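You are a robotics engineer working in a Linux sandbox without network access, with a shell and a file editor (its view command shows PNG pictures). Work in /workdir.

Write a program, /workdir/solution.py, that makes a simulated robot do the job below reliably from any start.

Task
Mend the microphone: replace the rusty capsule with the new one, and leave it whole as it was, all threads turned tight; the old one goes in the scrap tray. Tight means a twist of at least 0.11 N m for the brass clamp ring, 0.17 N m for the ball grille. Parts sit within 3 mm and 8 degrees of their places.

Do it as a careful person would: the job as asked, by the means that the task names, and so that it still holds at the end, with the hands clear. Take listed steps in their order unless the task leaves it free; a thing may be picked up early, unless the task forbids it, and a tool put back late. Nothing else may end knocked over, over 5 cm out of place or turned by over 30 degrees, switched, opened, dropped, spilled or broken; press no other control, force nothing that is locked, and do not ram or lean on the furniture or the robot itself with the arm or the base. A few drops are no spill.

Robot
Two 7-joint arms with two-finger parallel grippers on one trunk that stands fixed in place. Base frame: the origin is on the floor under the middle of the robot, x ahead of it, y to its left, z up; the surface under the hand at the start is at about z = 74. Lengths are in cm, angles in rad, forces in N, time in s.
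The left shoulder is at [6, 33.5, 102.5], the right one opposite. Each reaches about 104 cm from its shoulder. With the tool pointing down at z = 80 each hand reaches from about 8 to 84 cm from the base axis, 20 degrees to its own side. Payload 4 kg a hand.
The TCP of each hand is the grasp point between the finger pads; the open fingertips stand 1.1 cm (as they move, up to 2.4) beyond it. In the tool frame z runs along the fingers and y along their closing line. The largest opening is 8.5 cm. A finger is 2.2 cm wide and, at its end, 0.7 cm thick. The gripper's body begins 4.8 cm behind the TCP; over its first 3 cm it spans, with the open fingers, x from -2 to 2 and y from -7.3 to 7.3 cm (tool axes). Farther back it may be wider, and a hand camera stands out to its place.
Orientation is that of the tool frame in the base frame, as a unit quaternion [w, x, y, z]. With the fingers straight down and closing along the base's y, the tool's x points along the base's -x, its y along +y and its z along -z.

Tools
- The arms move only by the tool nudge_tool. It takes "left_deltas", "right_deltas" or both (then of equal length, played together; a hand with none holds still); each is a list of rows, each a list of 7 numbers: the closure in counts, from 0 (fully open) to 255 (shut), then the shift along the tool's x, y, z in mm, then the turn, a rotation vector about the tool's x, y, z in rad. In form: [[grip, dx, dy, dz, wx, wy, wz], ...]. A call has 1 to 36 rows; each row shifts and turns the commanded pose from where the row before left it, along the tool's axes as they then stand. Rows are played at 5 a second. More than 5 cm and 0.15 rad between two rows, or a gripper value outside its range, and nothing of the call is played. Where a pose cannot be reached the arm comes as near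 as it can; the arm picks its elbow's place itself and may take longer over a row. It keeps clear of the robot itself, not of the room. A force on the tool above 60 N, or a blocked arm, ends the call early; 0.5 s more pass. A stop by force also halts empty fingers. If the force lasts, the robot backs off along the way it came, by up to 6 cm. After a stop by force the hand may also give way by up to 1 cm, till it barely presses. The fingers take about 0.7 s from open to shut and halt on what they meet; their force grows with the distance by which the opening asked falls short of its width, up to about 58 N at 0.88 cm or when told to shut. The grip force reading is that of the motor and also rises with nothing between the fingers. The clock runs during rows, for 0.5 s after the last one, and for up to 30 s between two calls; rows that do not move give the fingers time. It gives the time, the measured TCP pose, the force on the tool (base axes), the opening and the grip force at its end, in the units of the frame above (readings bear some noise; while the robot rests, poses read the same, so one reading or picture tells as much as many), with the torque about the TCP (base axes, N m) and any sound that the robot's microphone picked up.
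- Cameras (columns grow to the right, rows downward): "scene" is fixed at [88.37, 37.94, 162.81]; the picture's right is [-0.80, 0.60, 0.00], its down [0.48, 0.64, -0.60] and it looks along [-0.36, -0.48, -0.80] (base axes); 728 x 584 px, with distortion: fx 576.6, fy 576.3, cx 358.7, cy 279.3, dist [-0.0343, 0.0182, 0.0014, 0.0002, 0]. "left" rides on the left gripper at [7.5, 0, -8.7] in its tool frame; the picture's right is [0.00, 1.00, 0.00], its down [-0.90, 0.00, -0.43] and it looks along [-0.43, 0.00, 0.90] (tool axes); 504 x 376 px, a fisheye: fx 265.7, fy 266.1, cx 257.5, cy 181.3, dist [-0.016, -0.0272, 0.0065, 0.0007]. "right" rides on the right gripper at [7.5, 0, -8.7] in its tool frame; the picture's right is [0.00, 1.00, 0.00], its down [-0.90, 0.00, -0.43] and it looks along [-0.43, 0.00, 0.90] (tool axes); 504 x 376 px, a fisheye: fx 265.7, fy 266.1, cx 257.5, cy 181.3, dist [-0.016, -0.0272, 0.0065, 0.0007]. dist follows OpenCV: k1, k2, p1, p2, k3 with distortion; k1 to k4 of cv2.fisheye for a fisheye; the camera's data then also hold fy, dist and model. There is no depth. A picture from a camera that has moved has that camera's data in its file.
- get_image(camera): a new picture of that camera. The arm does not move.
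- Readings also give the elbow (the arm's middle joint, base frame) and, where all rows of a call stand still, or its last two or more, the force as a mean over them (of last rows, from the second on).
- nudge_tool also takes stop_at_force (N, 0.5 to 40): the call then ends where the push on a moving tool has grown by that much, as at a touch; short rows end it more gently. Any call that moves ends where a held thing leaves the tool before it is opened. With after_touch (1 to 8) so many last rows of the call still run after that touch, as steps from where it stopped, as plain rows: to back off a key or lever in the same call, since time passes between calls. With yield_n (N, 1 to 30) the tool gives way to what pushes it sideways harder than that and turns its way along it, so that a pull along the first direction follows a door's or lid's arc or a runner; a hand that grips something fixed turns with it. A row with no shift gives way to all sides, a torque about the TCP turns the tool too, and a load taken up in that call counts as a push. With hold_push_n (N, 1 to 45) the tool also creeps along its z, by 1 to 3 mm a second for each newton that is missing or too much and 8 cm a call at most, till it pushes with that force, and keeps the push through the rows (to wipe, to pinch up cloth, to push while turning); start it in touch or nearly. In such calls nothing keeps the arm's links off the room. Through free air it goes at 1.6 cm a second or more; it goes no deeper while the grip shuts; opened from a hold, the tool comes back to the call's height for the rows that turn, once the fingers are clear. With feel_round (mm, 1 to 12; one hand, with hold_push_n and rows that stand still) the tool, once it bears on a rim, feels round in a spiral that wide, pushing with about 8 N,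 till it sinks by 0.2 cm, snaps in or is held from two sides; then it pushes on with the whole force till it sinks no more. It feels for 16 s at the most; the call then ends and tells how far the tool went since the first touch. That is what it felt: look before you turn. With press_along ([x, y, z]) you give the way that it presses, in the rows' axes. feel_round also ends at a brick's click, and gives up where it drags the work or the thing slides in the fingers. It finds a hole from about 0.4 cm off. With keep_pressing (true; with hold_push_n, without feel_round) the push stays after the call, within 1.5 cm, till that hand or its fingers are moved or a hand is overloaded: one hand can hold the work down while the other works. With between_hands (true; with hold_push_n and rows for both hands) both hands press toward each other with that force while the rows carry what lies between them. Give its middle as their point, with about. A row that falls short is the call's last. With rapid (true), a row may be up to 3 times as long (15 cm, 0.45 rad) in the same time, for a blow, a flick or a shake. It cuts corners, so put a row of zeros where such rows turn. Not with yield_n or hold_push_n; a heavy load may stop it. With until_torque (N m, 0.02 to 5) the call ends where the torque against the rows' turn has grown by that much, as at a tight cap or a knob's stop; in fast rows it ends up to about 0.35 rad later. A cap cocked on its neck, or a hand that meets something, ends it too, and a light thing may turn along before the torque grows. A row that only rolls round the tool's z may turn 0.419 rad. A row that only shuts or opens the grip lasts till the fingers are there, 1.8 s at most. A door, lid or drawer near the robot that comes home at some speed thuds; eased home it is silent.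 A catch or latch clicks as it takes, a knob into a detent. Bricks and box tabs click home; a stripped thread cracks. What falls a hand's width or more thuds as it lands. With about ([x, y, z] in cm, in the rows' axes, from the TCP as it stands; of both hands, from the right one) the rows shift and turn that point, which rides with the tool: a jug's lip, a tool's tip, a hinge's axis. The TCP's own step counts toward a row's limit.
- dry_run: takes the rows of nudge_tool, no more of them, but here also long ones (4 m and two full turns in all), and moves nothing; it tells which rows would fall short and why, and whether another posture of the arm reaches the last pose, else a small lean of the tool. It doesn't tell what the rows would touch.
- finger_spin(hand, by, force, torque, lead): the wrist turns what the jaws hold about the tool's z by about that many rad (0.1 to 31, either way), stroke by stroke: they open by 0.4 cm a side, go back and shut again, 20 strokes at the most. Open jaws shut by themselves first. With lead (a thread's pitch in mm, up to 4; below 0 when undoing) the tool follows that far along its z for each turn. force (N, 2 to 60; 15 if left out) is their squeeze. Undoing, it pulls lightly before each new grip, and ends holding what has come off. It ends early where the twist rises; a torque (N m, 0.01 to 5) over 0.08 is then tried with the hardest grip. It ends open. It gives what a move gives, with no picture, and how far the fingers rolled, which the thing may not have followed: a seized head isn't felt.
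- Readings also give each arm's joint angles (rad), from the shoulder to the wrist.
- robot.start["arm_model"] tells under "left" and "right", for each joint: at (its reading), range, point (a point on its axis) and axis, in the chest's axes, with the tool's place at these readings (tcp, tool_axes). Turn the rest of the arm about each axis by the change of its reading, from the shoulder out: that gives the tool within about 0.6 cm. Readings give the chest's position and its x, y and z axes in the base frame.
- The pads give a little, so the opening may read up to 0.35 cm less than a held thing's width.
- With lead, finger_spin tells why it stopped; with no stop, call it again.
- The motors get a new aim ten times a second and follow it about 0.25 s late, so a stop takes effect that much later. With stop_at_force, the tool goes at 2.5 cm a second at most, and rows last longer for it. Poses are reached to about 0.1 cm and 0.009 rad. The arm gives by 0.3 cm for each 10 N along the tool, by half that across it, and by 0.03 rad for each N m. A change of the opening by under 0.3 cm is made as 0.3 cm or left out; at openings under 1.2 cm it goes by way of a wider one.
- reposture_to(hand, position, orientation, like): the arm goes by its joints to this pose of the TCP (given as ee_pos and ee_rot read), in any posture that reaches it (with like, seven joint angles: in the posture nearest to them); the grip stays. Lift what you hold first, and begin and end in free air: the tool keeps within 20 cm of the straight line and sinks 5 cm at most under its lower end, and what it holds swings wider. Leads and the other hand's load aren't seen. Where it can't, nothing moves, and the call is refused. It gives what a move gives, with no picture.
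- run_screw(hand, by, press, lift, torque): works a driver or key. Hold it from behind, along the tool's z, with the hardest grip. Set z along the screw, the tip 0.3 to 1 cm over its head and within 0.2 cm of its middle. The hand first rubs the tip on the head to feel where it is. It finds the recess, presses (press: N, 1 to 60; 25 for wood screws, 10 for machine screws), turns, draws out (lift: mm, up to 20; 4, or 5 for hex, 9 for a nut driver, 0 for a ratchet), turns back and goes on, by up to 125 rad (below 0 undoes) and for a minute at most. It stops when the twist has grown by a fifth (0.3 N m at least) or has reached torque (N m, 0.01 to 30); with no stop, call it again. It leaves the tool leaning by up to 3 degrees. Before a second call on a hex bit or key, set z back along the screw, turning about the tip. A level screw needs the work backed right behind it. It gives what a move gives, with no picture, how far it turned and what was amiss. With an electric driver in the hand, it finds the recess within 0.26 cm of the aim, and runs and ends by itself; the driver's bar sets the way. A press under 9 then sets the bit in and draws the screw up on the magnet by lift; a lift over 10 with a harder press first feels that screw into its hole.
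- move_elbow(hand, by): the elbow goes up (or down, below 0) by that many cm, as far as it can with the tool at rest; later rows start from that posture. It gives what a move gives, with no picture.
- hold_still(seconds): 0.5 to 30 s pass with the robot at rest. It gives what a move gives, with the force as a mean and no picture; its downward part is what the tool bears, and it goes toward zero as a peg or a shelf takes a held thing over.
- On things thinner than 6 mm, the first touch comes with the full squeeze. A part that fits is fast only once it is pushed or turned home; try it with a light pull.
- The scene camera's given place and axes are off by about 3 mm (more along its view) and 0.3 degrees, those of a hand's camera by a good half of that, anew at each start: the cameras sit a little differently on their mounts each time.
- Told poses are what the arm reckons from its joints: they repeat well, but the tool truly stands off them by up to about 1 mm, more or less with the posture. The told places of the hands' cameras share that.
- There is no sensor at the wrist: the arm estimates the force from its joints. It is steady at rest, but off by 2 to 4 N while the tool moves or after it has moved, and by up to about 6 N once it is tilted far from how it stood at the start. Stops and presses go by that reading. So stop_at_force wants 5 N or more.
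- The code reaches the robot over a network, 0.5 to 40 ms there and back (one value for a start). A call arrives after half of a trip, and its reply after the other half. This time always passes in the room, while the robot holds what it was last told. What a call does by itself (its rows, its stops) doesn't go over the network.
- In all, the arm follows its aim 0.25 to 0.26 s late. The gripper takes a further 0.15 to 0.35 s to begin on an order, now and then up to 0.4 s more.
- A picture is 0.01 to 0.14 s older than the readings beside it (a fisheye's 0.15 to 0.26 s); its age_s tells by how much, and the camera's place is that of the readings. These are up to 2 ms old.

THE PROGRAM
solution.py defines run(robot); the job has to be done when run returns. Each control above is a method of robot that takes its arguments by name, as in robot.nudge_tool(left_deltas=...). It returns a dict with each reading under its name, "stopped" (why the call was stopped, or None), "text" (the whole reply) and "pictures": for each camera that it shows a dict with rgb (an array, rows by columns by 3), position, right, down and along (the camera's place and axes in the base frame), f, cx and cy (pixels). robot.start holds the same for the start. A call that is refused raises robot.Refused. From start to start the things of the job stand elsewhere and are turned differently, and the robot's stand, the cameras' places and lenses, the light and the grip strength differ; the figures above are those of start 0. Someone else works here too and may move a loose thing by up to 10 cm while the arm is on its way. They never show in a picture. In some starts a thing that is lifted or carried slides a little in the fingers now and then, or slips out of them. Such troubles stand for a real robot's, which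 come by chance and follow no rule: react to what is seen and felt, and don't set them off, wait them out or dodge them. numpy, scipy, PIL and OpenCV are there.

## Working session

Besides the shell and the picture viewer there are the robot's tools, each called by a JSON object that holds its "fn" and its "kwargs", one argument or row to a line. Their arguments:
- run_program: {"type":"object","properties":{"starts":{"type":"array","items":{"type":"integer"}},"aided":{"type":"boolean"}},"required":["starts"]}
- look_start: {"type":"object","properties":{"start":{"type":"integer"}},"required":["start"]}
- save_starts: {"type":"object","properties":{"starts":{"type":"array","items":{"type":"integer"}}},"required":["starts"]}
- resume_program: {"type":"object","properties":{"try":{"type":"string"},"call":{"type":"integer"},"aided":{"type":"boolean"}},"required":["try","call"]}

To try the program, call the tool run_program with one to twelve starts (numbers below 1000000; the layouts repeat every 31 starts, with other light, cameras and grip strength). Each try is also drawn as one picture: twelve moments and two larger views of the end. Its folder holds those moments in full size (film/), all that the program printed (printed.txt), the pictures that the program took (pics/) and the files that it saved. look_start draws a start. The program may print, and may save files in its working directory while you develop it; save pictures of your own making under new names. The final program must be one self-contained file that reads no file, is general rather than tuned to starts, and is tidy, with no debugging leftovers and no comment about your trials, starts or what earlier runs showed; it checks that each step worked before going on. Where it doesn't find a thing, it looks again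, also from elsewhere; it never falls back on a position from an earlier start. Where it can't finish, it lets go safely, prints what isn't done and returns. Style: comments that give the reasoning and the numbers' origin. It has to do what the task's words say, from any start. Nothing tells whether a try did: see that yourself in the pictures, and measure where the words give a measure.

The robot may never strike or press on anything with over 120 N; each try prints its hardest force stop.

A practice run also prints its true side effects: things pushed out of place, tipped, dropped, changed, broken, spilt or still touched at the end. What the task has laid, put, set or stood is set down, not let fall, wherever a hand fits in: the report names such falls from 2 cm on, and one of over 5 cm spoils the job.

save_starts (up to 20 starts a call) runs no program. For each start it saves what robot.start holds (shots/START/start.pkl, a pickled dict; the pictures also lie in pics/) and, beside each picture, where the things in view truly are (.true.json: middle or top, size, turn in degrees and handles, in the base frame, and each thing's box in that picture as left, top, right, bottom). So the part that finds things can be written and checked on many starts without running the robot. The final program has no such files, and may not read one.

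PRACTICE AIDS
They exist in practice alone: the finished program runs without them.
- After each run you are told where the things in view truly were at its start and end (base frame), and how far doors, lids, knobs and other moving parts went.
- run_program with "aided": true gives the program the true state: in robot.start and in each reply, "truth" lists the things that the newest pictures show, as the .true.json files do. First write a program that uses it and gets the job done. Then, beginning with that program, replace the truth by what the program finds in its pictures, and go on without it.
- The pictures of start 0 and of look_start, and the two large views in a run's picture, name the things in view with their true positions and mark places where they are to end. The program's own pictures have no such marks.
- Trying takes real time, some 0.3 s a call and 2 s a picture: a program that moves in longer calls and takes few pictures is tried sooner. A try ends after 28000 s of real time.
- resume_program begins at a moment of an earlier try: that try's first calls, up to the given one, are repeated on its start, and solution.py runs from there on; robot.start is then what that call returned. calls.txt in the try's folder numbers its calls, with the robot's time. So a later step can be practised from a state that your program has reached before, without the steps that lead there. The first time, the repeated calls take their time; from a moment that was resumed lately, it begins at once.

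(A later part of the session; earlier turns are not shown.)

```bash
cd /workdir && cat mk.sh && wc -l src/*.py && cat src/a_head.py src/b_view.py
```

```text
#!/bin/bash
# mk.sh [extra dev files]: builds solution.py from src/
cat src/[a-z]_*.py "$@" > solution.py; python3 -m py_compile solution.py
   79 src/a_head.py
  191 src/b_view.py
  157 src/c_arm.py
  496 src/d_job.py
  923 total
"""Replace the capsule of a vocal microphone that stands in a service stand.

The handle sits loose in its stand, so the left hand holds it from the side while the right hand
works from above: grille, pop filter and clamp ring come off and are parked on the table, the rusty
capsule goes to the scrap tray, the new one is pushed home, and the parts go back in reverse order.
Lengths are in cm and in the base frame, angles in rad, forces in N, twists in N m.
"""
import time
from collections import namedtuple

import cv2
import numpy as np
from scipy.spatial.transform import Rotation

TABLE = 74.0
UP = np.array([0.0, 0.0, 1.0])


def rot(vector):
    return Rotation.from_rotvec(vector).as_matrix()


def rotvec(matrix):
    return Rotation.from_matrix(matrix).as_rotvec()


def at(xy, z):
    return np.array([xy[0], xy[1], z], float)


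def length(v):
    return float(np.linalg.norm(v))


def unit(v):
    return v / length(v)


# A shape is a list of point sets: first its body, of which the silhouette shows, then sharp circles
# on its top. Heights count from its foot. All sizes were measured in the hand cameras' pictures.
def round_shape(outline, circles=()):
    a = np.linspace(0, 2 * np.pi, 48, endpoint=False)
    return [np.vstack([np.c_[r * np.cos(a), r * np.sin(a), 0 * a + h] for r, h in rings])
            for rings in [outline] + [[circle] for circle in circles]]


def box_shape(x, y, z):
    return [np.array([[i * x, j * y, k * z] for i in (-0.5, 0.5) for j in (-0.5, 0.5) for k in (0, 1)])]


# A thing is found by its colour, the width of its patch in a plan of the table, and the least score
# that tells it from look-alikes. A part also has its seat (the height of its foot on the microphone)
# and its hold, the height of the TCP over its foot. The fingertips reach 2.4 cm beyond the TCP, so
# these holds keep them 0.2 cm over the ring's foot and the capsule's flange, and 0.7 cm over the foot
# of the filter, which sits on a ring of its own width.
class Thing:
    def __init__(self, name, shape, colour, width, least, seat=None, hold=None):
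        self.name, self.shape, self.colour, self.width, self.least = name, shape, colour, width, least
        self.seat, self.hold, self.height = seat, hold, shape[0][:, 2].max()


BALL = [(2.5 * np.cos(a), 3.25 + 2.5 * np.sin(a)) for a in np.radians([-45, -25, 25, 45, 65, 85])]
GRILLE = Thing("ball grille", round_shape([(2.03, 0), (2.05, 1.3), (2.56, 3.0), (2.56, 3.5)] + BALL, [(1.75, 5.27)]),
               "steel", 5.15, 0.33, seat=86.8, hold=3.3)
FILTER = Thing("pop filter", round_shape([(1.6, 0), (1.6, 2.3), (1.4, 2.7)]), "black", 3.17, 0.5, seat=89.0, hold=3.1)
RING = Thing("clamp ring", round_shape([(1.55, 0), (1.55, 1.35)], [(1.03, 1.35)]), "brass", 3.17, 0.5, seat=87.6, hold=2.6)
CAPSULE = round_shape([(0.58, 0), (1.17, 0.9), (1.17, 1.2), (0.98, 3.5), (0.9, 3.6)], [(0.91, 3.6)])
OLD = Thing("rusty capsule", CAPSULE, "rust", 1.96, 0.33, seat=87.5, hold=3.85)
NEW = Thing("new capsule", CAPSULE, "steel", 1.96, 0.33, seat=87.5, hold=3.85)
# The bare top of the handle: two threaded steps and the capsule's socket.
NECK = Thing("neck", round_shape([(1.88, 0), (1.88, 0.6), (1.77, 1.35), (1.28, 2.2)], [(0.7, 2.2), (1.28, 2.2), (1.77, 1.35)]),
             "steel", 3.76, 0.33, seat=86.2)
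STAND = Thing("stand", round_shape([(5.96, 0), (5.96, 1.4), (5.76, 1.6)]), "black", 10.0, 0.4)  # its foot plate
BLOCK = Thing("wooden block", box_shape(6.0, 6.0, 1.8), "wood", 6.0, 0.4)
TRAY = Thing("scrap tray", box_shape(12.7, 8.7, 2.5), "red", 10.0, 0.6)
IN_BLOCK = TABLE + 0.9  # the foot of the new capsule as it waits in the block
TRAY_FLOOR = TABLE + 0.4


# ---------------------------------------------------------------------------------------- seeing

CELL = 0.25  # side of a cell in the plans of the table
PLAN = np.stack(np.meshgrid(np.arange(30, 100, CELL), np.arange(-65, 55, CELL), indexing="ij"), -1)

# Where a shape was found, how it is turned, and what share of its lines lie on edges in the picture.
Fit = namedtuple("Fit", "place turn quality")


def disc(radius):
    n = int(radius / CELL)
    return (np.hypot(*np.mgrid[-n:n + 1, -n:n + 1]) <= radius / CELL).astype(np.float32)


def share(mask, outer, inner=0.0):
    """For each cell of a plan, the share of the disc or annulus round it that the mask covers."""
    whole, hole = disc(outer), disc(inner) * (inner > 0)
    total = [cv2.filter2D(mask.astype(np.float32), -1, k, borderType=cv2.BORDER_CONSTANT)
             for k in (whole, hole)]
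    return (total[0] - total[1]) / (whole.sum() - hole.sum())


def sample(image, pixels):
    pixels = pixels.astype(np.float32)
    return cv2.remap(np.asarray(image, np.float32), pixels[..., 0], pixels[..., 1], cv2.INTER_LINEAR)


class View:
    """A picture with its camera. Things are told from the green table top by their colour."""

    def __init__(self, picture, eye=None):
        self.picture = picture
        self.eye = np.array(picture["position"] if eye is None else eye, float)
        self.axes = np.array([picture["right"], picture["down"], picture["along"]], float)
        rgb = cv2.GaussianBlur(picture["rgb"].astype(np.float32), (0, 0), 0.7)
        # After a square root, the grain is about as strong in dark as in light places.
        down, right = np.gradient(np.sqrt(rgb), axis=(0, 1))
        self.slopes = np.dstack([np.sum(a * b, 2) for a, b in ((right, right), (right, down), (down, down))])
        # Ratios of the channels hold in shadow; the offset keeps the grain of black things small.
        log = np.log(rgb + 12)
        colour = np.dstack([log[..., 0] - log[..., 1], log[..., 1] - log[..., 2], log.mean(2)])
        seen = self.plan(colour)[::4, ::4].reshape(-1, 3)
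        green = seen[(seen[:, 0] < -0.12) & (seen[:, 1] > -0.05)]
        # Each picture has its own cast and exposure, so all colours count from the table's.
        table = np.median(green, 0) if len(green) > 50 else np.array([-0.3, 0.15, 4.9])
        redder, yellower, lighter = np.moveaxis(colour - table, 2, 0)
        self.table = (np.abs(redder) < 0.16) & (np.abs(yellower) < 0.14) & (lighter > -0.85)
        self.colours = {name: mask & ~self.table for name, mask in dict(
            black=(lighter < -0.45) & (redder < 0.55) & (yellower < 0.15),
            red=(redder > 0.7) & (yellower < 0.25),
            wood=(redder > 0.15) & (redder < 0.9) & (yellower > -0.03) & (lighter > -0.5),
            brass=yellower > 0.15,
            rust=(redder > 0.55) & (yellower > 0.1),
            steel=(redder < 0.55) & (yellower < 0.05) & (lighter > -0.45)).items()}
        # Bare metal mirrors the table and has dark holes; closing the mask fills those in.
        self.colours["steel"] = cv2.morphologyEx(self.colours["steel"].astype(np.uint8), cv2.MORPH_CLOSE,
                                                 disc(1.25).astype(np.uint8))

    def project(self, points):
        x, y, z = np.moveaxis((points - self.eye) @ self.axes.T, -1, 0)
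        k = self.picture["dist"]
        if self.picture["model"] == "fisheye":
            r = np.hypot(x, y) + 1e-9
            t = np.arctan2(r, z)
            s = t * np.polyval([k[3], k[2], k[1], k[0], 1], t * t) / r
            u, v, valid = x * s, y * s, t < 1.05  # beyond this angle the lens shows black
        else:
            valid = z > 1
            x, y = x / np.maximum(z, 1), y / np.maximum(z, 1)
            q = x * x + y * y
            s = np.polyval([k[4], k[1], k[0], 1], q)
            u = x * s + 2 * k[2] * x * y + k[3] * (q + 2 * x * x)
            v = y * s + k[2] * (q + 2 * y * y) + 2 * k[3] * x * y
        pixels = np.stack([self.picture["f"] * u + self.picture["cx"],
                           self.picture["fy"] * v + self.picture["cy"]], -1)
        return np.where(valid[..., None], pixels, -1e4)

    def plan(self, image, z=TABLE):
        """The image as it would look from straight above, if all it shows lay at height z."""
        return sample(image, self.project(np.dstack([PLAN, np.full(PLAN.shape[:2], z)])))

    def contour(self, points, count):
        """Evenly spaced points on the silhouette of a convex body, with pixels and outward normals."""
        rays = points - self.eye
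        along = unit(rays.mean(0))
        across = unit(np.cross(self.axes[1], along))
        flat = np.c_[rays @ across, rays @ np.cross(along, across)] / (rays @ along)[:, None]
        hull = cv2.convexHull((1000 * flat).astype(np.float32), returnPoints=False).ravel()
        hull = np.r_[hull, hull[0]]
        way = np.r_[0, np.cumsum(np.linalg.norm(np.diff(flat[hull], axis=0), axis=1))]
        stops = (np.arange(count) + 0.5) / count * way[-1]
        rim, ahead, behind = (np.stack([np.interp((stops + d * way[-1]) % way[-1], way, c)
                                        for c in points[hull].T], -1) for d in (0, 0.004, -0.004))
        pixels = self.project(rim)
        normals = (self.project(ahead) - self.project(behind))[:, ::-1] * [1, -1]
        normals /= np.linalg.norm(normals, axis=1, keepdims=True) + 1e-9
        return rim, pixels, normals * np.sign(np.sum(normals * (pixels - pixels.mean(0))))

    def lines(self, shape, place, turn):
        """Points along all lines of a shape, with pixels, normals and whether they are on its silhouette."""
        lines = [self.contour(points @ turn.T + place, 36 if i else 72) for i, points in enumerate(shape)]
        rim, pixels, normals = (np.vstack(values) for values in zip(*lines))
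        return rim, pixels, normals, np.arange(len(rim)) < 72

    def edge(self, pixels, normals, outer):
        """How steep the picture is along the normals, and how well (0 to 1) that fits a thing's edge.

        The grain makes slopes of up to 0.2, a clear edge 0.7 or more. A slope across the normal is
        a sign of texture, and a silhouette counts in full only where the table begins.
        """
        xx, xy, yy = np.moveaxis(sample(self.slopes, pixels), -1, 0)
        x, y = normals[:, :1], normals[:, 1:]
        square = np.clip(x * x * xx + 2 * x * y * xy + y * y * yy, 0, xx + yy)
        along, across = np.sqrt(square), np.sqrt(xx + yy - square)
        begins = sample(self.table, pixels + 2.5 * normals[:, None]) - sample(self.table, pixels - 2.5 * normals[:, None])
        return along, np.clip((along - across - 0.15) / 0.5, 0, 1) * np.where(outer[:, None] & (begins < 0.4), 0.4, 1)

    def fit(self, shape, place, turn=np.eye(3), reach=0.8, spin=False, lift=False):
        """Slide a shape sideways till its lines lie on edges; if asked, also spin it about the vertical or lift it."""
        place = np.array(place, float)
        scale = self.picture["f"] / length(place + turn @ shape[0].mean(0) - self.eye)  # pixels a cm
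        rim, pixels, normals, outer = self.lines(shape, place, turn)
        if pixels.min() < -1e3:
            return Fit(place, turn, 0.0)
        # First the best of all shifts within reach, so that a texture or a neighbour can't mislead.
        grid = np.linspace(-reach, reach, 2 * int(np.clip(reach * scale / 1.2, 2, 20)) + 1)
        shifts = np.stack(np.meshgrid(grid, grid), -1).reshape(-1, 2)
        motion = np.stack([self.project(rim + move) - pixels for move in 0.1 * np.eye(3)[:2]], 1) / 0.1
        votes = self.edge(pixels[:, None] + shifts @ motion, normals, outer)[1].sum(0)
        place += at(shifts[votes.argmax()], 0)
        # Then least squares on the edges nearby, with ever less weight for stray ones.
        steps = np.arange(-5, 5.1, 0.5)
        for width in [4.0, 3.0, 3.0] * (spin or lift) + [2.0, 1.4, 1.0, 1.0]:
            rim, pixels, normals, outer = self.lines(shape, place, turn)
            slope, weights = self.edge(pixels[:, None] + steps[:, None] * normals[:, None], normals, outer)
            before, slope, after = slope[:, :-2], slope[:, 1:-1], slope[:, 2:]
            weights = weights[:, 1:-1] * ((slope > before) & (slope >= after))
            offsets = steps[1:-1] + 0.25 * np.clip((after - before) / (2 * slope - before - after + 1e-9), -1, 1)
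            near = weights / (1 + (offsets / width) ** 2) ** 2
            offset, weight = offsets[np.arange(len(rim)), near.argmax(1)], near.max(1)
            moves = [[1, 0, 0], [0, 1, 0], UP * lift, np.cross(UP, rim - place) * spin]
            rates = np.stack([np.sum((self.project(rim + 0.01 * np.array(move)) - pixels) * normals, 1) / 0.01
                              for move in moves], 1)
            normal = rates.T @ (weight[:, None] * rates) + 0.01 * scale ** 2 * np.eye(4)
            step = np.linalg.solve(normal, rates.T @ (weight * offset))
            place, turn = place + step[:3], rot(step[3] * UP) @ turn
        return Fit(place, turn, float((weights * (np.abs(offsets) < 1.3)).max(1).mean()))

    def covers(self, mask, points, sizes=(0.2, 0.45, 0.6, 0.7, 0.8, 0.9)):
        """The share that the mask covers of copies of a body's silhouette in these relative sizes."""
        _, pixels, _ = self.contour(points, 24)
        return float(sample(mask, pixels.mean(0) + np.multiply.outer(sizes, pixels - pixels.mean(0))).mean())

    def spots(self, colour, radius, z, count=4):
        """The likeliest middles of patches of that colour and size, with table round them."""
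        score = share(self.plan(self.colours[colour], z), radius)
        score *= share(self.plan(self.table, z), 1.5 * radius + 1.7, 1.5 * radius + 0.7)
        found = []
        while len(found) < count and score.max() > 0.12:
            found.append(PLAN[np.unravel_index(score.argmax(), score.shape)])
            score[np.linalg.norm(PLAN - found[-1], axis=2) < 2 * radius + 1] = 0
        return found

    def find_tray(self):
        """The rectangle round a red patch of the tray's size; its walls add up to 2 cm, and the fingers may hide a part."""
        red = (self.plan(self.colours["red"], TABLE + TRAY.height / 2) > 0.5).astype(np.uint8)
        for patch in cv2.findContours(red.T.copy(), cv2.RETR_EXTERNAL, cv2.CHAIN_APPROX_SIMPLE)[0]:
            middle, sides, degrees = cv2.minAreaRect(patch)
            filled = cv2.contourArea(patch) / max(1, np.prod(sides))
            if np.abs(CELL * np.sort(sides) - (9.7, 13.7)).max() < 1.8 and filled > TRAY.least:
                yaw = np.radians(degrees + 90 * (sides[0] < sides[1]))
                return Fit(at(PLAN[0, 0] + CELL * np.array(middle), TABLE), rot(yaw * UP), filled)
        return None

    def find(self, thing):
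        """The best fit of a thing that stands on the table, or None."""
        if thing is TRAY:
            return self.find_tray()
        shape, radius = thing.shape, thing.width / 2
        best, best_score = None, thing.least
        for xy in self.spots(thing.colour, radius, TABLE + thing.height / 2):
            for yaw in np.arange(0, np.pi / 2, np.pi / 12) if thing is BLOCK else [0]:
                fit = self.fit(shape, at(xy, TABLE), rot(yaw * UP), 1 + radius / 4, spin=thing is BLOCK)
                body = shape[0] @ fit.turn.T + fit.place
                score = (fit.quality * min(1, 2 * self.covers(self.colours[thing.colour], body))
                         * min(1, 1.4 * self.covers(self.table, body, (1.2, 1.35))))
                if score > best_score:
                    best, best_score = fit._replace(quality=score), score
        return best
```

```bash
cd /workdir && cat src/c_arm.py
```

```text
# ---------------------------------------------------------------------------------------- moving

DOWN = np.diag([-1.0, 1.0, -1.0])  # the tool's axes with the fingers down, at yaw 0
HAND = 31.0  # from the wrist to the TCP, by the arm's model
REACH = 72.8  # from the shoulder to the wrist; stretched straight it is 73.5
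ROLL_END = 2.85  # the wrist rolls 3.05 rad either way
OPEN = 8.5
LIGHT, FIRM, HARD = 18, 30, 200  # grips, in N; the last is more than any gripper has

# The tool is turned by yaw about the vertical and then tipped over by the rotation vector lean; jaws
# is the opening asked for. What a target leaves out stays as it was, but a new place gets its own lean.
Pose = namedtuple("Pose", "place yaw lean jaws", defaults=[None] * 4)


class Trouble(Exception):
    """A step didn't work out."""


def axes_of(pose):
    return rot(pose.lean) @ rot(pose.yaw * UP) @ DOWN


class Link:
    """The robot with its latest readings, and what it has heard."""

    def __init__(self, robot):
        self.robot, self.now, self.sounds = robot, robot.start, ""
        self.strength = 58.0  # of the grippers; the first hard grip tells the true figure
        self.arms = Arm(self, "left"), Arm(self, "right")

    def call(self, control, **arguments):
        try:
            self.now = getattr(self.robot, control)(**arguments)
        except self.robot.Refused as reason:
            raise Trouble(f"a move was refused: {reason}") from None
        self.sounds += "".join(line for line in self.now["text"].split("\n") if line.startswith("heard"))

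    def picture(self, camera):
        time.sleep(0.3)  # a picture is up to 0.26 s old, and has to show the arm at rest
        reply = self.robot.get_image(camera=camera)
        self.now = {**self.now, **reply}
        return reply["pictures"][camera]

    def play(self, paths, **options):
        """Run arms through their lists of poses; True if a touch, a twist or the like ended that early."""
        for first in range(0, max(map(len, paths.values())), 36):
            batch = {arm: poses[first:first + 36] for arm, poses in paths.items()}
            self.call("nudge_tool", **{f"{arm.side}_deltas": arm.rows(poses) for arm, poses in batch.items()}, **options)
            if self.now["stopped"] or "feel_round" in options:
                # Now the rows of both arms count from where the tools stand.
                for arm in self.arms:
                    arm.aim = min(batch.get(arm) or [arm.aim], key=arm.miss)
                    arm.correct(1.0)
                return True
            for arm, poses in batch.items():
                arm.aim = poses[-1]
        return False


class Arm:
    """One arm. Rows count from the commanded pose, not the measured one, so that pose is kept here."""

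    def __init__(self, link, side):
        self.link, self.side = link, side
        self.shoulder = np.array([6.0, 33.0 if side == "left" else -33.0, 102.5])
        self.aim = Pose(self.place, 0.0, np.zeros(3), OPEN)
        self.correct(1.0)

    def reading(self, name):
        return np.array(self.link.now[f"{self.side}_{name}"], float)

    place = property(lambda self: self.reading("ee_pos"))
    axes = property(lambda self: Rotation.from_quat(np.roll(self.reading("ee_rot"), -1)).as_matrix())
    force = property(lambda self: self.reading("contact_force"))
    twist = property(lambda self: self.reading("torque")[2])
    opening = property(lambda self: float(self.reading("opening")))

    def miss(self, pose):
        return length(self.place - pose.place) + 10 * length(rotvec(self.axes.T @ axes_of(pose)))

    def correct(self, part):
        """Move what is taken for the commanded pose by that part of the way to the measured one."""
        aim = self.aim
        yaw = aim.yaw + rotvec(rot(aim.lean).T @ self.axes @ (rot(aim.yaw * UP) @ DOWN).T)[2]
        measured = self.place, yaw, rotvec(self.axes @ (rot(yaw * UP) @ DOWN).T)
        self.aim = Pose(*(a + part * (b - a) for a, b in zip(aim, measured)), aim.jaws)

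    def yaw_at(self, roll):
        """The yaw at which the right wrist stands at this roll."""
        return self.aim.yaw + roll - self.reading("joint angles")[6]

    def lean_for(self, place):
        """The least lean toward the shoulder that brings a place within reach; the farther, the more to spare."""
        out = unit(at(place - self.shoulder, 0))
        for angle in np.arange(0, 0.95, 0.004):
            lean = angle * np.cross(out, UP)
            if length(place + rot(lean) @ (HAND * UP) - self.shoulder) <= REACH - 5 * angle:
                break
        return lean

    def path(self, targets, step=4.0, roll=0.22):
        """The poses, row by row, on straight lines through the targets."""
        poses, start = [], self.aim
        for end in targets:
            if end.place is not None:
                place = np.array(end.place, float)
                end = end._replace(place=place, lean=self.lean_for(place) if end.lean is None else end.lean)
            end = Pose(*(a if b is None else b for a, b in zip(start, end)))
            way, tip, turn = length(end.place - start.place), length(end.lean - start.lean), abs(end.yaw - start.yaw)
            # A row may turn by 0.15 rad, or by more if it only rolls and shifts by less than 1 mm.
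            count = min(max(way / step, (tip + turn) / min(roll, 0.14)), max(way / min(step, 0.09), turn / roll, tip / 0.005))
            count = max(1, int(np.ceil(count - 1e-6)))
            poses += [Pose(*(a + (b - a) * (i + 1) / count for a, b in zip(start[:3], end)), end.jaws)
                      for i in range(count)]
            start = end
        return poses

    def rows(self, poses):
        return [[float(np.clip(255 * (1 - b.jaws / OPEN), 0, 255)),
                 *np.round(10 * axes_of(a).T @ (b.place - a.place), 6).tolist(),
                 *np.round(rotvec(axes_of(a).T @ axes_of(b)), 7).tolist()]
                for a, b in zip([self.aim] + poses, poses)]

    def play(self, *targets, step=4.0, roll=0.22, **options):
        """A move that may be in touch with something; True if it was stopped."""
        return self.link.play({self: self.path(targets, step, roll)}, **options)

    def go(self, *targets, step=4.0):
        """A move through free air, checked at its end."""
        if self.play(*targets, step=step):
            raise Trouble(f"the {self.side} arm {self.link.now['stopped']}")
        if self.miss(self.aim) > 1.0:
            self.correct(1.0)
            raise Trouble(f"the {self.side} arm fell short")
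        self.correct(0.3)  # a little each time, since the readings scatter by half a mm

    def take_posture(self, pose, joints):
        """The start may have the shoulder flipped, with its first joint near the end of its range."""
        turn = np.roll(Rotation.from_matrix(axes_of(pose)).as_quat(), 1)
        self.link.call("reposture_to", hand=self.side, position=list(pose.place), orientation=turn.tolist(), like=joints)
        self.aim = pose._replace(place=np.array(pose.place, float), jaws=self.aim.jaws)
        self.correct(1.0)

    def raised(self, by):
        return Pose(self.aim.place + by * UP, lean=self.aim.lean)

    def squeeze(self, width, force):
        """The grip begins 0.2 cm under a thing's width and has its whole strength 0.75 cm further on."""
        self.play(Pose(jaws=max(0, width - 0.2 - 0.75 * force / self.link.strength)))
        return self.holds(width)

    def holds(self, width):
        """Empty jaws read under 0.3 N and a rigid thing over 15; foam gives way, with about 7 N a cm."""
        force = self.reading("finger_force")
        return force > 1 and -(0.3 if force > 15 else 1.3) < self.opening - width < 0.3
```

```bash
cd /workdir && head -c 29000 src/d_job.py
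```

```text
# --------------------------------------------------------------------------------------- the job

HOLD_Z = 83.3  # the left hand's grip: clear of the stand below and of the right fingers above
HANDLE_WIDTH = 3.17  # at that height
SIDEWAYS = np.array([-np.pi / 2, 0, 0])  # the lean that points the left fingers toward -y
LEFT_REST = Pose([45, 42, 115], np.pi / 2, np.zeros(3))  # clear of the tray and the leaflet
FRONT = -np.pi  # the yaw that puts the right camera in front, away from the leaflet
OVER_LEAFLET = 110.0  # the leaflet stands between robot and microphone, and is 26.5 cm high
OVER_GRILLE = 95.5  # with the TCP here the fingertips clear the whole microphone
CLEAR = 93.0  # the foot of a carried part is then 1.2 cm over the opened microphone
PITCH = 0.09  # of both threads
THREAD = {RING: 12.0, GRILLE: 15.0}  # their free run: a little under two, and two and a half turns
TIGHT = {RING: 0.11, GRILLE: 0.17}  # as the task asks


class Job:
    def __init__(self, robot):
        self.link = Link(robot)
        self.left, self.right = self.link.arms
        self.camera = np.array([7.5, 0.0, -8.7])  # the right camera's place in the tool's axes
        self.places = {}  # where the things on the table were last seen or left
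        self.stack = [NECK, OLD, RING, FILTER, GRILLE]  # what is on the microphone
        self.axis = None  # the microphone's axis, as the right arm reckons places
        self.held = None  # the part that the right hand carries
        self.unused = True  # the new capsule hasn't left its block yet
        self.way_in = []  # the poses by which the left hand has come to the handle
        self.hold_z = None  # the left hand's height while it holds the handle
        self.left_offset = np.zeros(2)  # what the left arm reckons differently

    # Looking

    def look(self):
        # The picture's own place is up to 1.5 mm off the TCP's reading, by which the arm is steered.
        picture = self.link.picture("right")
        return View(picture, self.right.place + self.right.axes @ self.camera)

    def travel(self, xy, z=None, yaw=FRONT, jaws=None):
        """Take the right hand up, across at a height that clears everything in front of the leaflet, and down to z."""
        here = self.right.aim.place
        top = CLEAR + self.held.hold if self.held else OVER_GRILLE
        top = max(top, z or top) if self.axis is not None else OVER_LEAFLET
        rise = [Pose(at(here, top)), Pose()] if here[2] < top - 0.3 else []
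        sink = [Pose(at(xy, z))] if z and z < top else []
        self.right.go(*rise, Pose(at(xy, top), yaw, jaws=jaws), *sink)

    def spot(self, view, thing):
        """A thing's fit in a view, or None. From afar, the new capsule is told by its block."""
        fit = None if thing is NEW and self.unused else view.find(thing)
        if fit is None and thing is NEW and (block := view.find(BLOCK)):
            self.places[BLOCK] = block.place[:2]
            return block._replace(place=at(block.place, IN_BLOCK))
        return fit

    def lookouts(self, thing):
        """Places from which to look for a thing, the likeliest first; 5 cm short, so the fingers don't hide it."""
        if thing in self.places:
            yield self.places[thing] - (5 * (thing is TRAY), 0), None
        if fit := self.spot(View(self.link.picture("scene")), thing):
            yield fit.place[:2], None
        middle = np.array([60.0, 0.0]) if self.axis is None else self.axis
        for offset in ((0, -15), (0, 8), (-2, -35), (8, -20)):
            yield middle + offset, 103

    def search(self, thing):
        for xy, z in self.lookouts(thing):
            if self.axis is not None:
                xy = np.array([max(xy[0], self.axis[0] - 16), xy[1]])  # keep off the leaflet
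            self.travel(xy, z, jaws=None if self.held else OPEN)
            view = self.look()
            if fit := self.spot(view, thing):
                self.places[thing] = fit.place[:2]
                return fit, view
        raise Trouble(f"the {thing.name} wasn't found")

    def survey(self):
        """Find stand, block and tray roughly, and bring the right hand over the microphone."""
        for camera in ("scene", "left", "right"):  # the last is the most exact
            view = View(self.link.robot.start["pictures"][camera])
            self.places.update({thing: fit.place[:2] for thing in (STAND, BLOCK, TRAY) if (fit := view.find(thing))})
        if BLOCK in self.places:
            self.places[NEW] = self.places[BLOCK]
        self.left.take_posture(LEFT_REST, [-0.3, 0.2, -0.1, 1.3, 0.0, 1.65, 1.8])
        self.right.take_posture(Pose([43, -20, 116], 0.0, np.zeros(3)), [0.0, 0.3, -0.6, 1.3, 0.2, 1.65, 2.6])
        if STAND not in self.places:
            self.search(STAND)
        self.travel(self.places[STAND], 100, 0.0)
        self.axis = self.places[STAND]

    def see_stand(self, view, leeway):
        stand = view.find(STAND)
        if stand is None or length(stand.place[:2] - self.axis) > leeway:
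            self.axis = self.places[STAND] = (stand or self.search(STAND)[0]).place[:2]
            raise Trouble("the microphone isn't where it was")
        return stand

    def see_head(self, view, xy):
        head = self.stack[-1]
        fit = view.fit(head.shape, at(xy, head.seat), reach=0.7)
        if fit.quality < 0.25:
            raise Trouble(f"the {head.name} wasn't seen on the microphone")
        return fit.place[:2]

    def calibrate(self):
        """Two looks from opposite sides: their mean is the axis, half their difference the camera's error.

        The camera's error in height shows in the size of the stand's foot.
        """
        views, feet = [], []
        for yaw in (0.0, FRONT):
            self.travel(self.axis, 94.5, yaw, jaws=OPEN)
            views.append(self.look())
            feet.append(views[-1].fit(STAND.shape, self.see_stand(views[-1], 2.0).place, lift=True).place)
            self.axis = np.mean(feet, 0)[:2]
        lower = np.mean(feet, 0)[2] - TABLE
        for view in views:
            view.eye -= lower * UP
        first, second = (self.see_head(view, foot) for view, foot in zip(views, feet))
        self.axis = self.places[STAND] = (first + second) / 2
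        self.camera += self.right.axes.T @ at(self.axis - second, -lower)

    # Holding the handle

    def beside(self, gap, z=HOLD_Z, lean=SIDEWAYS):
        return Pose(at(self.axis + self.left_offset + (0, gap), z), np.pi / 2, lean)

    def steady(self):
        """Grip the handle from the left, while the right camera watches that it stays where and as it is."""
        if self.hold_z:
            return
        left = self.left
        self.calibrate()
        for leg in ([self.beside(20, 110, SIDEWAYS / 2), self.beside(12, 96)], [self.beside(5)]):
            self.way_in += leg
            left.go(*leg)
            self.see_stand(self.look(), 1.0)
        left.go(self.beside(0), Pose(jaws=HANDLE_WIDTH + 0.6), step=2)
        if not left.squeeze(HANDLE_WIDTH, HARD):
            raise Trouble("the left hand missed the handle")
        self.link.strength = float(left.reading("finger_force"))
        upright = self.axis
        self.axis = self.see_head(self.look(), upright)
        for _ in range(2):
            if length(self.axis - upright) > 0.12:
                # The grip has tipped the handle; the head follows the hand about one to one.
                left.play(Pose(left.aim.place + at(upright - self.axis, 0), lean=SIDEWAYS))
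                self.axis = self.see_head(self.look(), upright)
        self.left_offset = left.place[:2] - (self.axis + upright) / 2
        self.hold_z = left.place[2]

    def press_handle(self, force):
        """Press the handle into its stand; held sideways, the left hand gives by 0.055 cm a newton."""
        self.left.play(Pose(at(self.left.aim.place, self.hold_z - 0.055 * force), lean=self.left.aim.lean))

    def release(self):
        left = self.left
        if self.hold_z:
            self.press_handle(0)
        self.hold_z = None
        if self.way_in:
            left.go(Pose(jaws=OPEN))
            left.go(*self.way_in[::-1], LEFT_REST)
        self.way_in = []

    # Parts on the table

    def grip(self, part, force):
        # Foam may halt the fingers at the first touch and then give way; they follow it.
        gives = (0, 0.3, 0.6) if part is FILTER else (0,)
        if not any(self.right.squeeze(part.width - give, force) for give in gives):
            raise Trouble(f"the {part.name} wasn't gripped")

    def check_held(self):
        if not self.right.holds(self.held.width):
            raise Trouble(f"the {self.held.name} has left the fingers")

    def free_spot(self, view):
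        """The nearest place to the right of the microphone with room for a part and the open hand."""
        def far(xy):
            return np.linalg.norm(PLAN - xy, axis=2)

        bare = cv2.morphologyEx((view.plan(view.table) > 0.5).astype(np.uint8), cv2.MORPH_CLOSE, np.ones((3, 3), np.uint8))
        room = cv2.distanceTransform(bare, cv2.DIST_L2, 5) * CELL
        # The open hand is 7.3 cm wide to each side, the grille 2.6 cm; the camera stands out by 10 cm.
        crowd = np.maximum(0, 10.5 - np.min([far(xy) for xy in self.places.values()], 0)) + np.maximum(0, 5.5 - room)
        stretch = far(self.right.shoulder[:2])
        cost = far(self.axis) + 8 * crowd + np.maximum(0, stretch - 62)
        cost[(room < 3.5) | (far(self.axis) < 15) | (stretch > 69) | (PLAN[..., 0] < self.axis[0] - 6)
             | (PLAN[..., 1] > self.axis[1] - 6)] = np.inf
        if not np.isfinite(cost.min()):
            raise Trouble("there is no free place on the table")
        return PLAN[np.unravel_index(cost.argmin(), cost.shape)]

    def set_down(self, place):
        """Lower the carried part till its foot meets something at about that place, and let go."""
        arm, part = self.right, self.held
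        lean = arm.lean_for(place + (part.hold + 2) * UP)
        tcp = place + rot(lean) @ (part.hold * UP)
        arm.go(Pose(tcp + 8 * UP, lean=lean), Pose(tcp + 2.8 * UP, lean=lean))
        self.check_held()
        self.look()
        touched = arm.play(arm.raised(-3.8), step=0.35, stop_at_force=5)
        self.check_held()
        if not touched or arm.place[2] > tcp[2] + 1.6:
            raise Trouble(f"the {part.name} found no floor")
        arm.play(Pose(jaws=part.width + 1.6))
        self.held, self.places[part] = None, place[:2]

    def park(self):
        self.travel(self.axis + (-3, -18))
        self.check_held()
        spot = self.free_spot(self.look())
        self.right.go(Pose(at(spot, self.right.aim.place[2])))
        self.set_down(at(spot, TABLE))

    def clearance(self, part, xy, yaw):
        """The room left by the open hand's links (6 cm to each side) and its camera, over a part at this yaw."""
        out, across = axes_of(Pose(yaw=yaw, lean=np.zeros(3))).T[:2, :2]
        links = xy + np.outer(np.linspace(-6, 6, 13), across)
        rooms = [np.linalg.norm(links - place, axis=1).min() - 1.5 - thing.width / 2
                 for thing, place in self.places.items() if thing not in (part, BLOCK, STAND, TRAY)]
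        rooms += [np.linalg.norm(links - self.axis, axis=1).min() - 6, length(xy + 8.5 * out - self.axis) - 6]
        return min(rooms + [links[:, 0].min() - (self.axis[0] - 13.5)])  # the leaflet's face, at the links' height

    def fetch(self, part):
        arm = self.right
        (place, *_), view = self.search(part)
        for other in set(self.places) & {GRILLE, FILTER, RING} - {part}:
            if fit := view.find(other):
                self.places[other] = fit.place[:2]
        rooms = {i: min(1.0, self.clearance(part, place[:2], FRONT + i * np.pi / 6)) for i in (0, 1, -1, 2, -2, 3, -3)}
        first = max(rooms, key=rooms.get)
        self.travel(place, place[2] + part.hold + 4, FRONT + first * np.pi / 6)
        fit = self.look().fit(part.shape, place)
        if fit.quality < part.least:
            raise Trouble(f"the {part.name} isn't where it was")
        tcp = fit.place + part.hold * UP
        if arm.play(Pose(at(tcp, arm.aim.place[2]), jaws=part.width + 2), Pose(tcp), step=0.5, stop_at_force=10):
            raise Trouble(f"the fingers met something at the {part.name}")
        # Two grips at right angles put the part on the tool's axis.
        second = next((i for i in (first + 3, first - 3) if rooms.get(i, 0) > 0.3), None)
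        if second is not None:
            arm.squeeze(part.width, LIGHT)
            arm.play(Pose(jaws=part.width + 1.2), Pose(yaw=FRONT + second * np.pi / 6))
        self.grip(part, HARD if part in (OLD, NEW) else LIGHT if part is FILTER else FIRM)
        self.held, self.unused = part, self.unused and part is not NEW
        del self.places[part]
        self.look()
        arm.go(arm.raised(3), step=1.5)
        self.check_held()

    # Taking apart

    def straddle(self, part, yaw):
        self.travel(self.axis, yaw=yaw, jaws=part.width + 2)
        if self.right.play(Pose(at(self.axis, part.seat + part.hold)), step=0.5, stop_at_force=12):
            raise Trouble(f"the fingers met something at the {part.name}")

    def unscrew(self, part):
        arm, left = self.right, self.left
        self.press_handle(8)
        self.straddle(part, arm.yaw_at(-ROLL_END + 0.2))
        z, turned = part.seat + part.hold, 0.0
        for stroke in range(7):
            self.grip(part, FIRM if stroke < 4 else HARD)
            gap = arm.place[2] - left.place[2]
            end = arm.yaw_at(ROLL_END)
            turned += end - arm.aim.yaw
            rise = PITCH * (end - arm.aim.yaw) / (2 * np.pi)
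            z += rise
            # Drawn up by 1.5 mm, the part rises as it leaves its thread; resting on it, it would catch.
            turn = [Pose(at(self.axis, z - rise + 0.15), arm.aim.yaw + 0.25), Pose(at(self.axis, z + 0.15), end)]
            pull = [Pose(at(self.axis, z + 0.45))] if turned > 3 * np.pi else []
            arm.play(*turn, *pull)
            if arm.place[2] - left.place[2] - gap > rise + 0.3:
                return
            arm.go(Pose(at(self.axis, z)), Pose(jaws=part.width + 1.2), Pose(yaw=arm.yaw_at(-ROLL_END)))
        raise Trouble(f"the {part.name} doesn't come off")

    def unplug(self, part):
        """Pull the hands apart in steps of about 5 N, till the capsule follows freely."""
        arm, left = self.right, self.left
        self.straddle(part, FRONT)
        self.grip(part, HARD)
        z, rest = arm.place[2], arm.force[2]
        self.link.sounds = ""
        for _ in range(10):
            self.link.play({arm: arm.path([arm.raised(0.25)], 0.126), left: left.path([left.raised(-0.25)], 0.126)})
            if "pop" in self.link.sounds or (arm.place[2] - z > 0.6 and rest - arm.force[2] < 5):
                return self.press_handle(0)
        raise Trouble(f"the {part.name} doesn't come out")

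    def take_off(self, part):
        arm = self.right
        self.steady()
        if part in TIGHT:
            self.unscrew(part)
        elif part is FILTER:
            self.press_handle(10)
            self.straddle(part, FRONT)
            self.grip(part, LIGHT)
        else:
            self.unplug(part)
        if arm.play(Pose(at(self.axis, CLEAR + part.hold)), step=0.5, stop_at_force=15) and arm.holds(part.width):
            raise Trouble(f"the {part.name} is still fast")
        self.held = self.stack.pop()
        self.check_held()

    def remove(self, part):
        if part in self.stack:
            self.take_off(part)
            self.park()

    def in_tray(self, view, tray):
        """Whether rust shows inside the tray's walls; standing or lying, the capsule covers 2 to 4 square cm."""
        inside = (np.abs((PLAN - tray.place[:2]) @ tray.turn[:2, :2]) < (6.0, 4.0)).all(2)
        rust = view.plan(view.colours["rust"], TRAY_FLOOR + 1) > 0.5
        return share(inside & rust, 1.0).max() > 0.35

    def find_tray(self):
        """Look for the tray, then again from nearer, till two looks agree."""
        for _ in range(3):
            tray, _ = self.search(TRAY)
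            self.travel(tray.place[:2] - (3, 0), 88)
            near = self.look().find(TRAY)
            if near and length(near.place - tray.place) < 1.5:
                return near
        raise Trouble("the scrap tray doesn't stay in one place")

    def scrap(self):
        if OLD in self.stack:
            self.take_off(OLD)
        self.release()  # the tray lies under the left arm
        if not self.held:
            self.fetch(OLD)
        self.set_down(at(self.find_tray().place, TRAY_FLOOR))
        tray, view = self.search(TRAY)
        if not self.in_tray(view, tray):
            raise Trouble("the rusty capsule isn't in the tray")

    # Putting together

    def feel_round(self, force):
        arm = self.right
        arm.play(Pose(), Pose(), hold_push_n=force, feel_round=4)
        self.check_held()

    def lower_on(self, part, yaw):
        """Lower the carried part along the axis till it bears on its thread or seat, up to 0.3 cm over its place."""
        arm = self.right
        self.travel(self.axis, yaw=yaw)
        self.check_held()
        foot = arm.place + part.hold * arm.axes[:, 2]
        if length(self.look().fit(part.shape, foot, reach=1.0).place - foot) > 0.45:
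            raise Trouble(f"the {part.name} has slid in the fingers")
        top = max(under.seat + under.height for under in self.stack)
        arm.go(Pose(at(self.axis, top + part.hold + 0.6)), step=1.5)
        home = part.seat + part.hold
        # The squashed filter springs back as it meets the capsule, and that is felt as a touch.
        for _ in range(1 + (part is FILTER)):
            if arm.place[2] > home + 0.5:
                arm.play(Pose(at(self.axis, (arm.place[2] + home) / 2)), Pose(at(self.axis, home - 0.6)), step=0.3, stop_at_force=6)
                self.check_held()
        if arm.place[2] > home + 0.5:
            self.link.picture("left")
            self.feel_round(10)
        if arm.place[2] > home + 0.5:
            raise Trouble(f"the {part.name} doesn't go down")
        self.stack.append(part)
        self.held = None

    def push_home(self):
        """Press in steps of about 5 N till the capsule snaps in; that takes up to 45 N."""
        arm = self.right
        start, rest = arm.aim.place, arm.force[2]
        for _ in range(12):
            if "snap" in self.link.sounds or arm.force[2] - rest > 45:
                break
            arm.play(arm.raised(-0.3), step=0.15)
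        arm.play(Pose(start), Pose(jaws=NEW.width + 2))
        return "snap" in self.link.sounds

    def plug_in(self):
        self.link.sounds = ""
        self.lower_on(NEW, self.right.aim.yaw)
        if self.push_home():
            return
        # A weak grip slides down the capsule; the shut fingertips can push on its top instead.
        top = NEW.seat + NEW.height + 2.4
        self.right.go(Pose(at(self.axis, top + 1.5)), Pose(jaws=0))
        self.right.play(Pose(at(self.axis, top - 0.5)), step=0.3, stop_at_force=6)
        if not self.push_home():
            raise Trouble("the new capsule doesn't snap in")

    def screw_on(self, part):
        arm, left = self.right, self.left
        self.lower_on(part, 0.0)
        z, turned = arm.place[2], 0.0
        while turned < THREAD[part] + 3 * np.pi:
            # Near the thread's end the strokes are short and slow, so that the handle can't be spun in the left hand.
            free = THREAD[part] - turned
            start = arm.aim.yaw
            end = max(arm.yaw_at(-ROLL_END), start - max(free, 0.6))
            sink = PITCH * (start - end) / (2 * np.pi)
            # While the arm moves, its torque reading wanders by up to 0.25 N m, so a stop proves nothing;
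            # after one the hand also swings back a little, and has to take up the twist again.
            if arm.play(Pose(at(self.axis, z - 0.12)), Pose(at(self.axis, z - 0.12 - sink), end),
                        roll=0.22 if free > 0.6 else 0.1, until_torque=0.45 if free > 0.6 else 0.3):
                arm.play(Pose(yaw=arm.aim.yaw - 0.12), roll=0.04)
            turned += start - arm.aim.yaw
            z -= PITCH * (start - arm.aim.yaw) / (2 * np.pi)
            # At rest, the twist is what both arms lose as the jaws open; that is good to 0.03 N m.
            loaded = arm.twist - left.twist
            arm.play(Pose(jaws=part.width + 1.2))
            twist = (loaded - arm.twist + left.twist) / 2
            print(f"{part.name}: {turned:.1f} rad, {twist:.2f} N m")
            if twist > TIGHT[part] + 0.08:
                if turned < THREAD[part] - np.pi:
                    raise Trouble(f"the {part.name} has jammed after {turned:.1f} rad")
                return
            if arm.aim.yaw - arm.yaw_at(-ROLL_END) < 0.7:
                back = min(arm.yaw_at(ROLL_END), arm.aim.yaw + max(0, THREAD[part] - turned) + 2.5)
                arm.go(Pose(at(self.axis, z), back))
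            self.grip(part, LIGHT if part is GRILLE else FIRM)
        raise Trouble(f"the {part.name} doesn't get tight")

    def mount(self, part):
        self.steady()
        self.remove(part)  # after a failed try it comes off again, for a fresh grip on the table
        self.fetch(part)
        if part in TIGHT:
            self.screw_on(part)
        elif part is FILTER:
            self.lower_on(part, self.right.aim.yaw)
            self.right.play(Pose(jaws=part.width + 2))
            self.travel(self.axis, yaw=self.right.aim.yaw)
            view = self.look()
            if view.covers(view.colours[part.colour], part.shape[0] + at(self.axis, part.seat)) < 0.7:
                self.held = self.stack.pop()
                raise Trouble(f"the {part.name} hasn't stayed on")
        else:
            self.plug_in()

    # The whole

    def recover(self):
        """Get the right hand empty and clear, and find out what has become of the part it carried."""
        arm, part = self.right, self.held
        if not self.hold_z:
            self.release()
        if part and arm.holds(part.width):
            return self.park()
        self.held = None
        arm.play(Pose(jaws=min(OPEN, arm.opening + 2)))
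        if self.hold_z:
            self.press_handle(0)  # a pull may have lifted it
        if self.axis is not None:
            self.travel(arm.aim.place, yaw=arm.aim.yaw)
        if part:
            self.places[part] = arm.aim.place[:2]
            if self.hold_z and length(self.places[part] - self.axis) < 2:
                self.straddle(part, FRONT)
                if arm.squeeze(part.width, FIRM):
                    self.stack.append(part)
                arm.play(Pose(jaws=part.width + 2))

    def attempt(self, step, *arguments):
        for count in range(5):
            try:
                if count:
                    self.recover()
                step(*arguments)
                return True
            except Trouble as trouble:
                print(f"Trouble: {trouble}.")
        return False

    def leave(self):
        self.recover()
        self.release()
        if self.axis is not None:
            self.travel(self.axis + (0, -10), 103, jaws=OPEN)

    def run(self):
        steps = [("finding the microphone", self.survey)]
        steps += [(f"taking off the {part.name}", self.remove, part) for part in (GRILLE, FILTER, RING)]
        steps += [("putting the rusty capsule in the tray", self.scrap)]
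        steps += [(f"fitting the {part.name}", self.mount, part) for part in (NEW, RING, FILTER, GRILLE)]
        while steps and self.attempt(*steps[0][1:]):
            steps.pop(0)
        if not self.attempt(self.leave):
            steps.append(["taking the hands clear"])
        print("Not done: " + ", ".join(step[0] for step in steps) if steps else "The microphone is mended.")


def run(robot):
    Job(robot).run()
```

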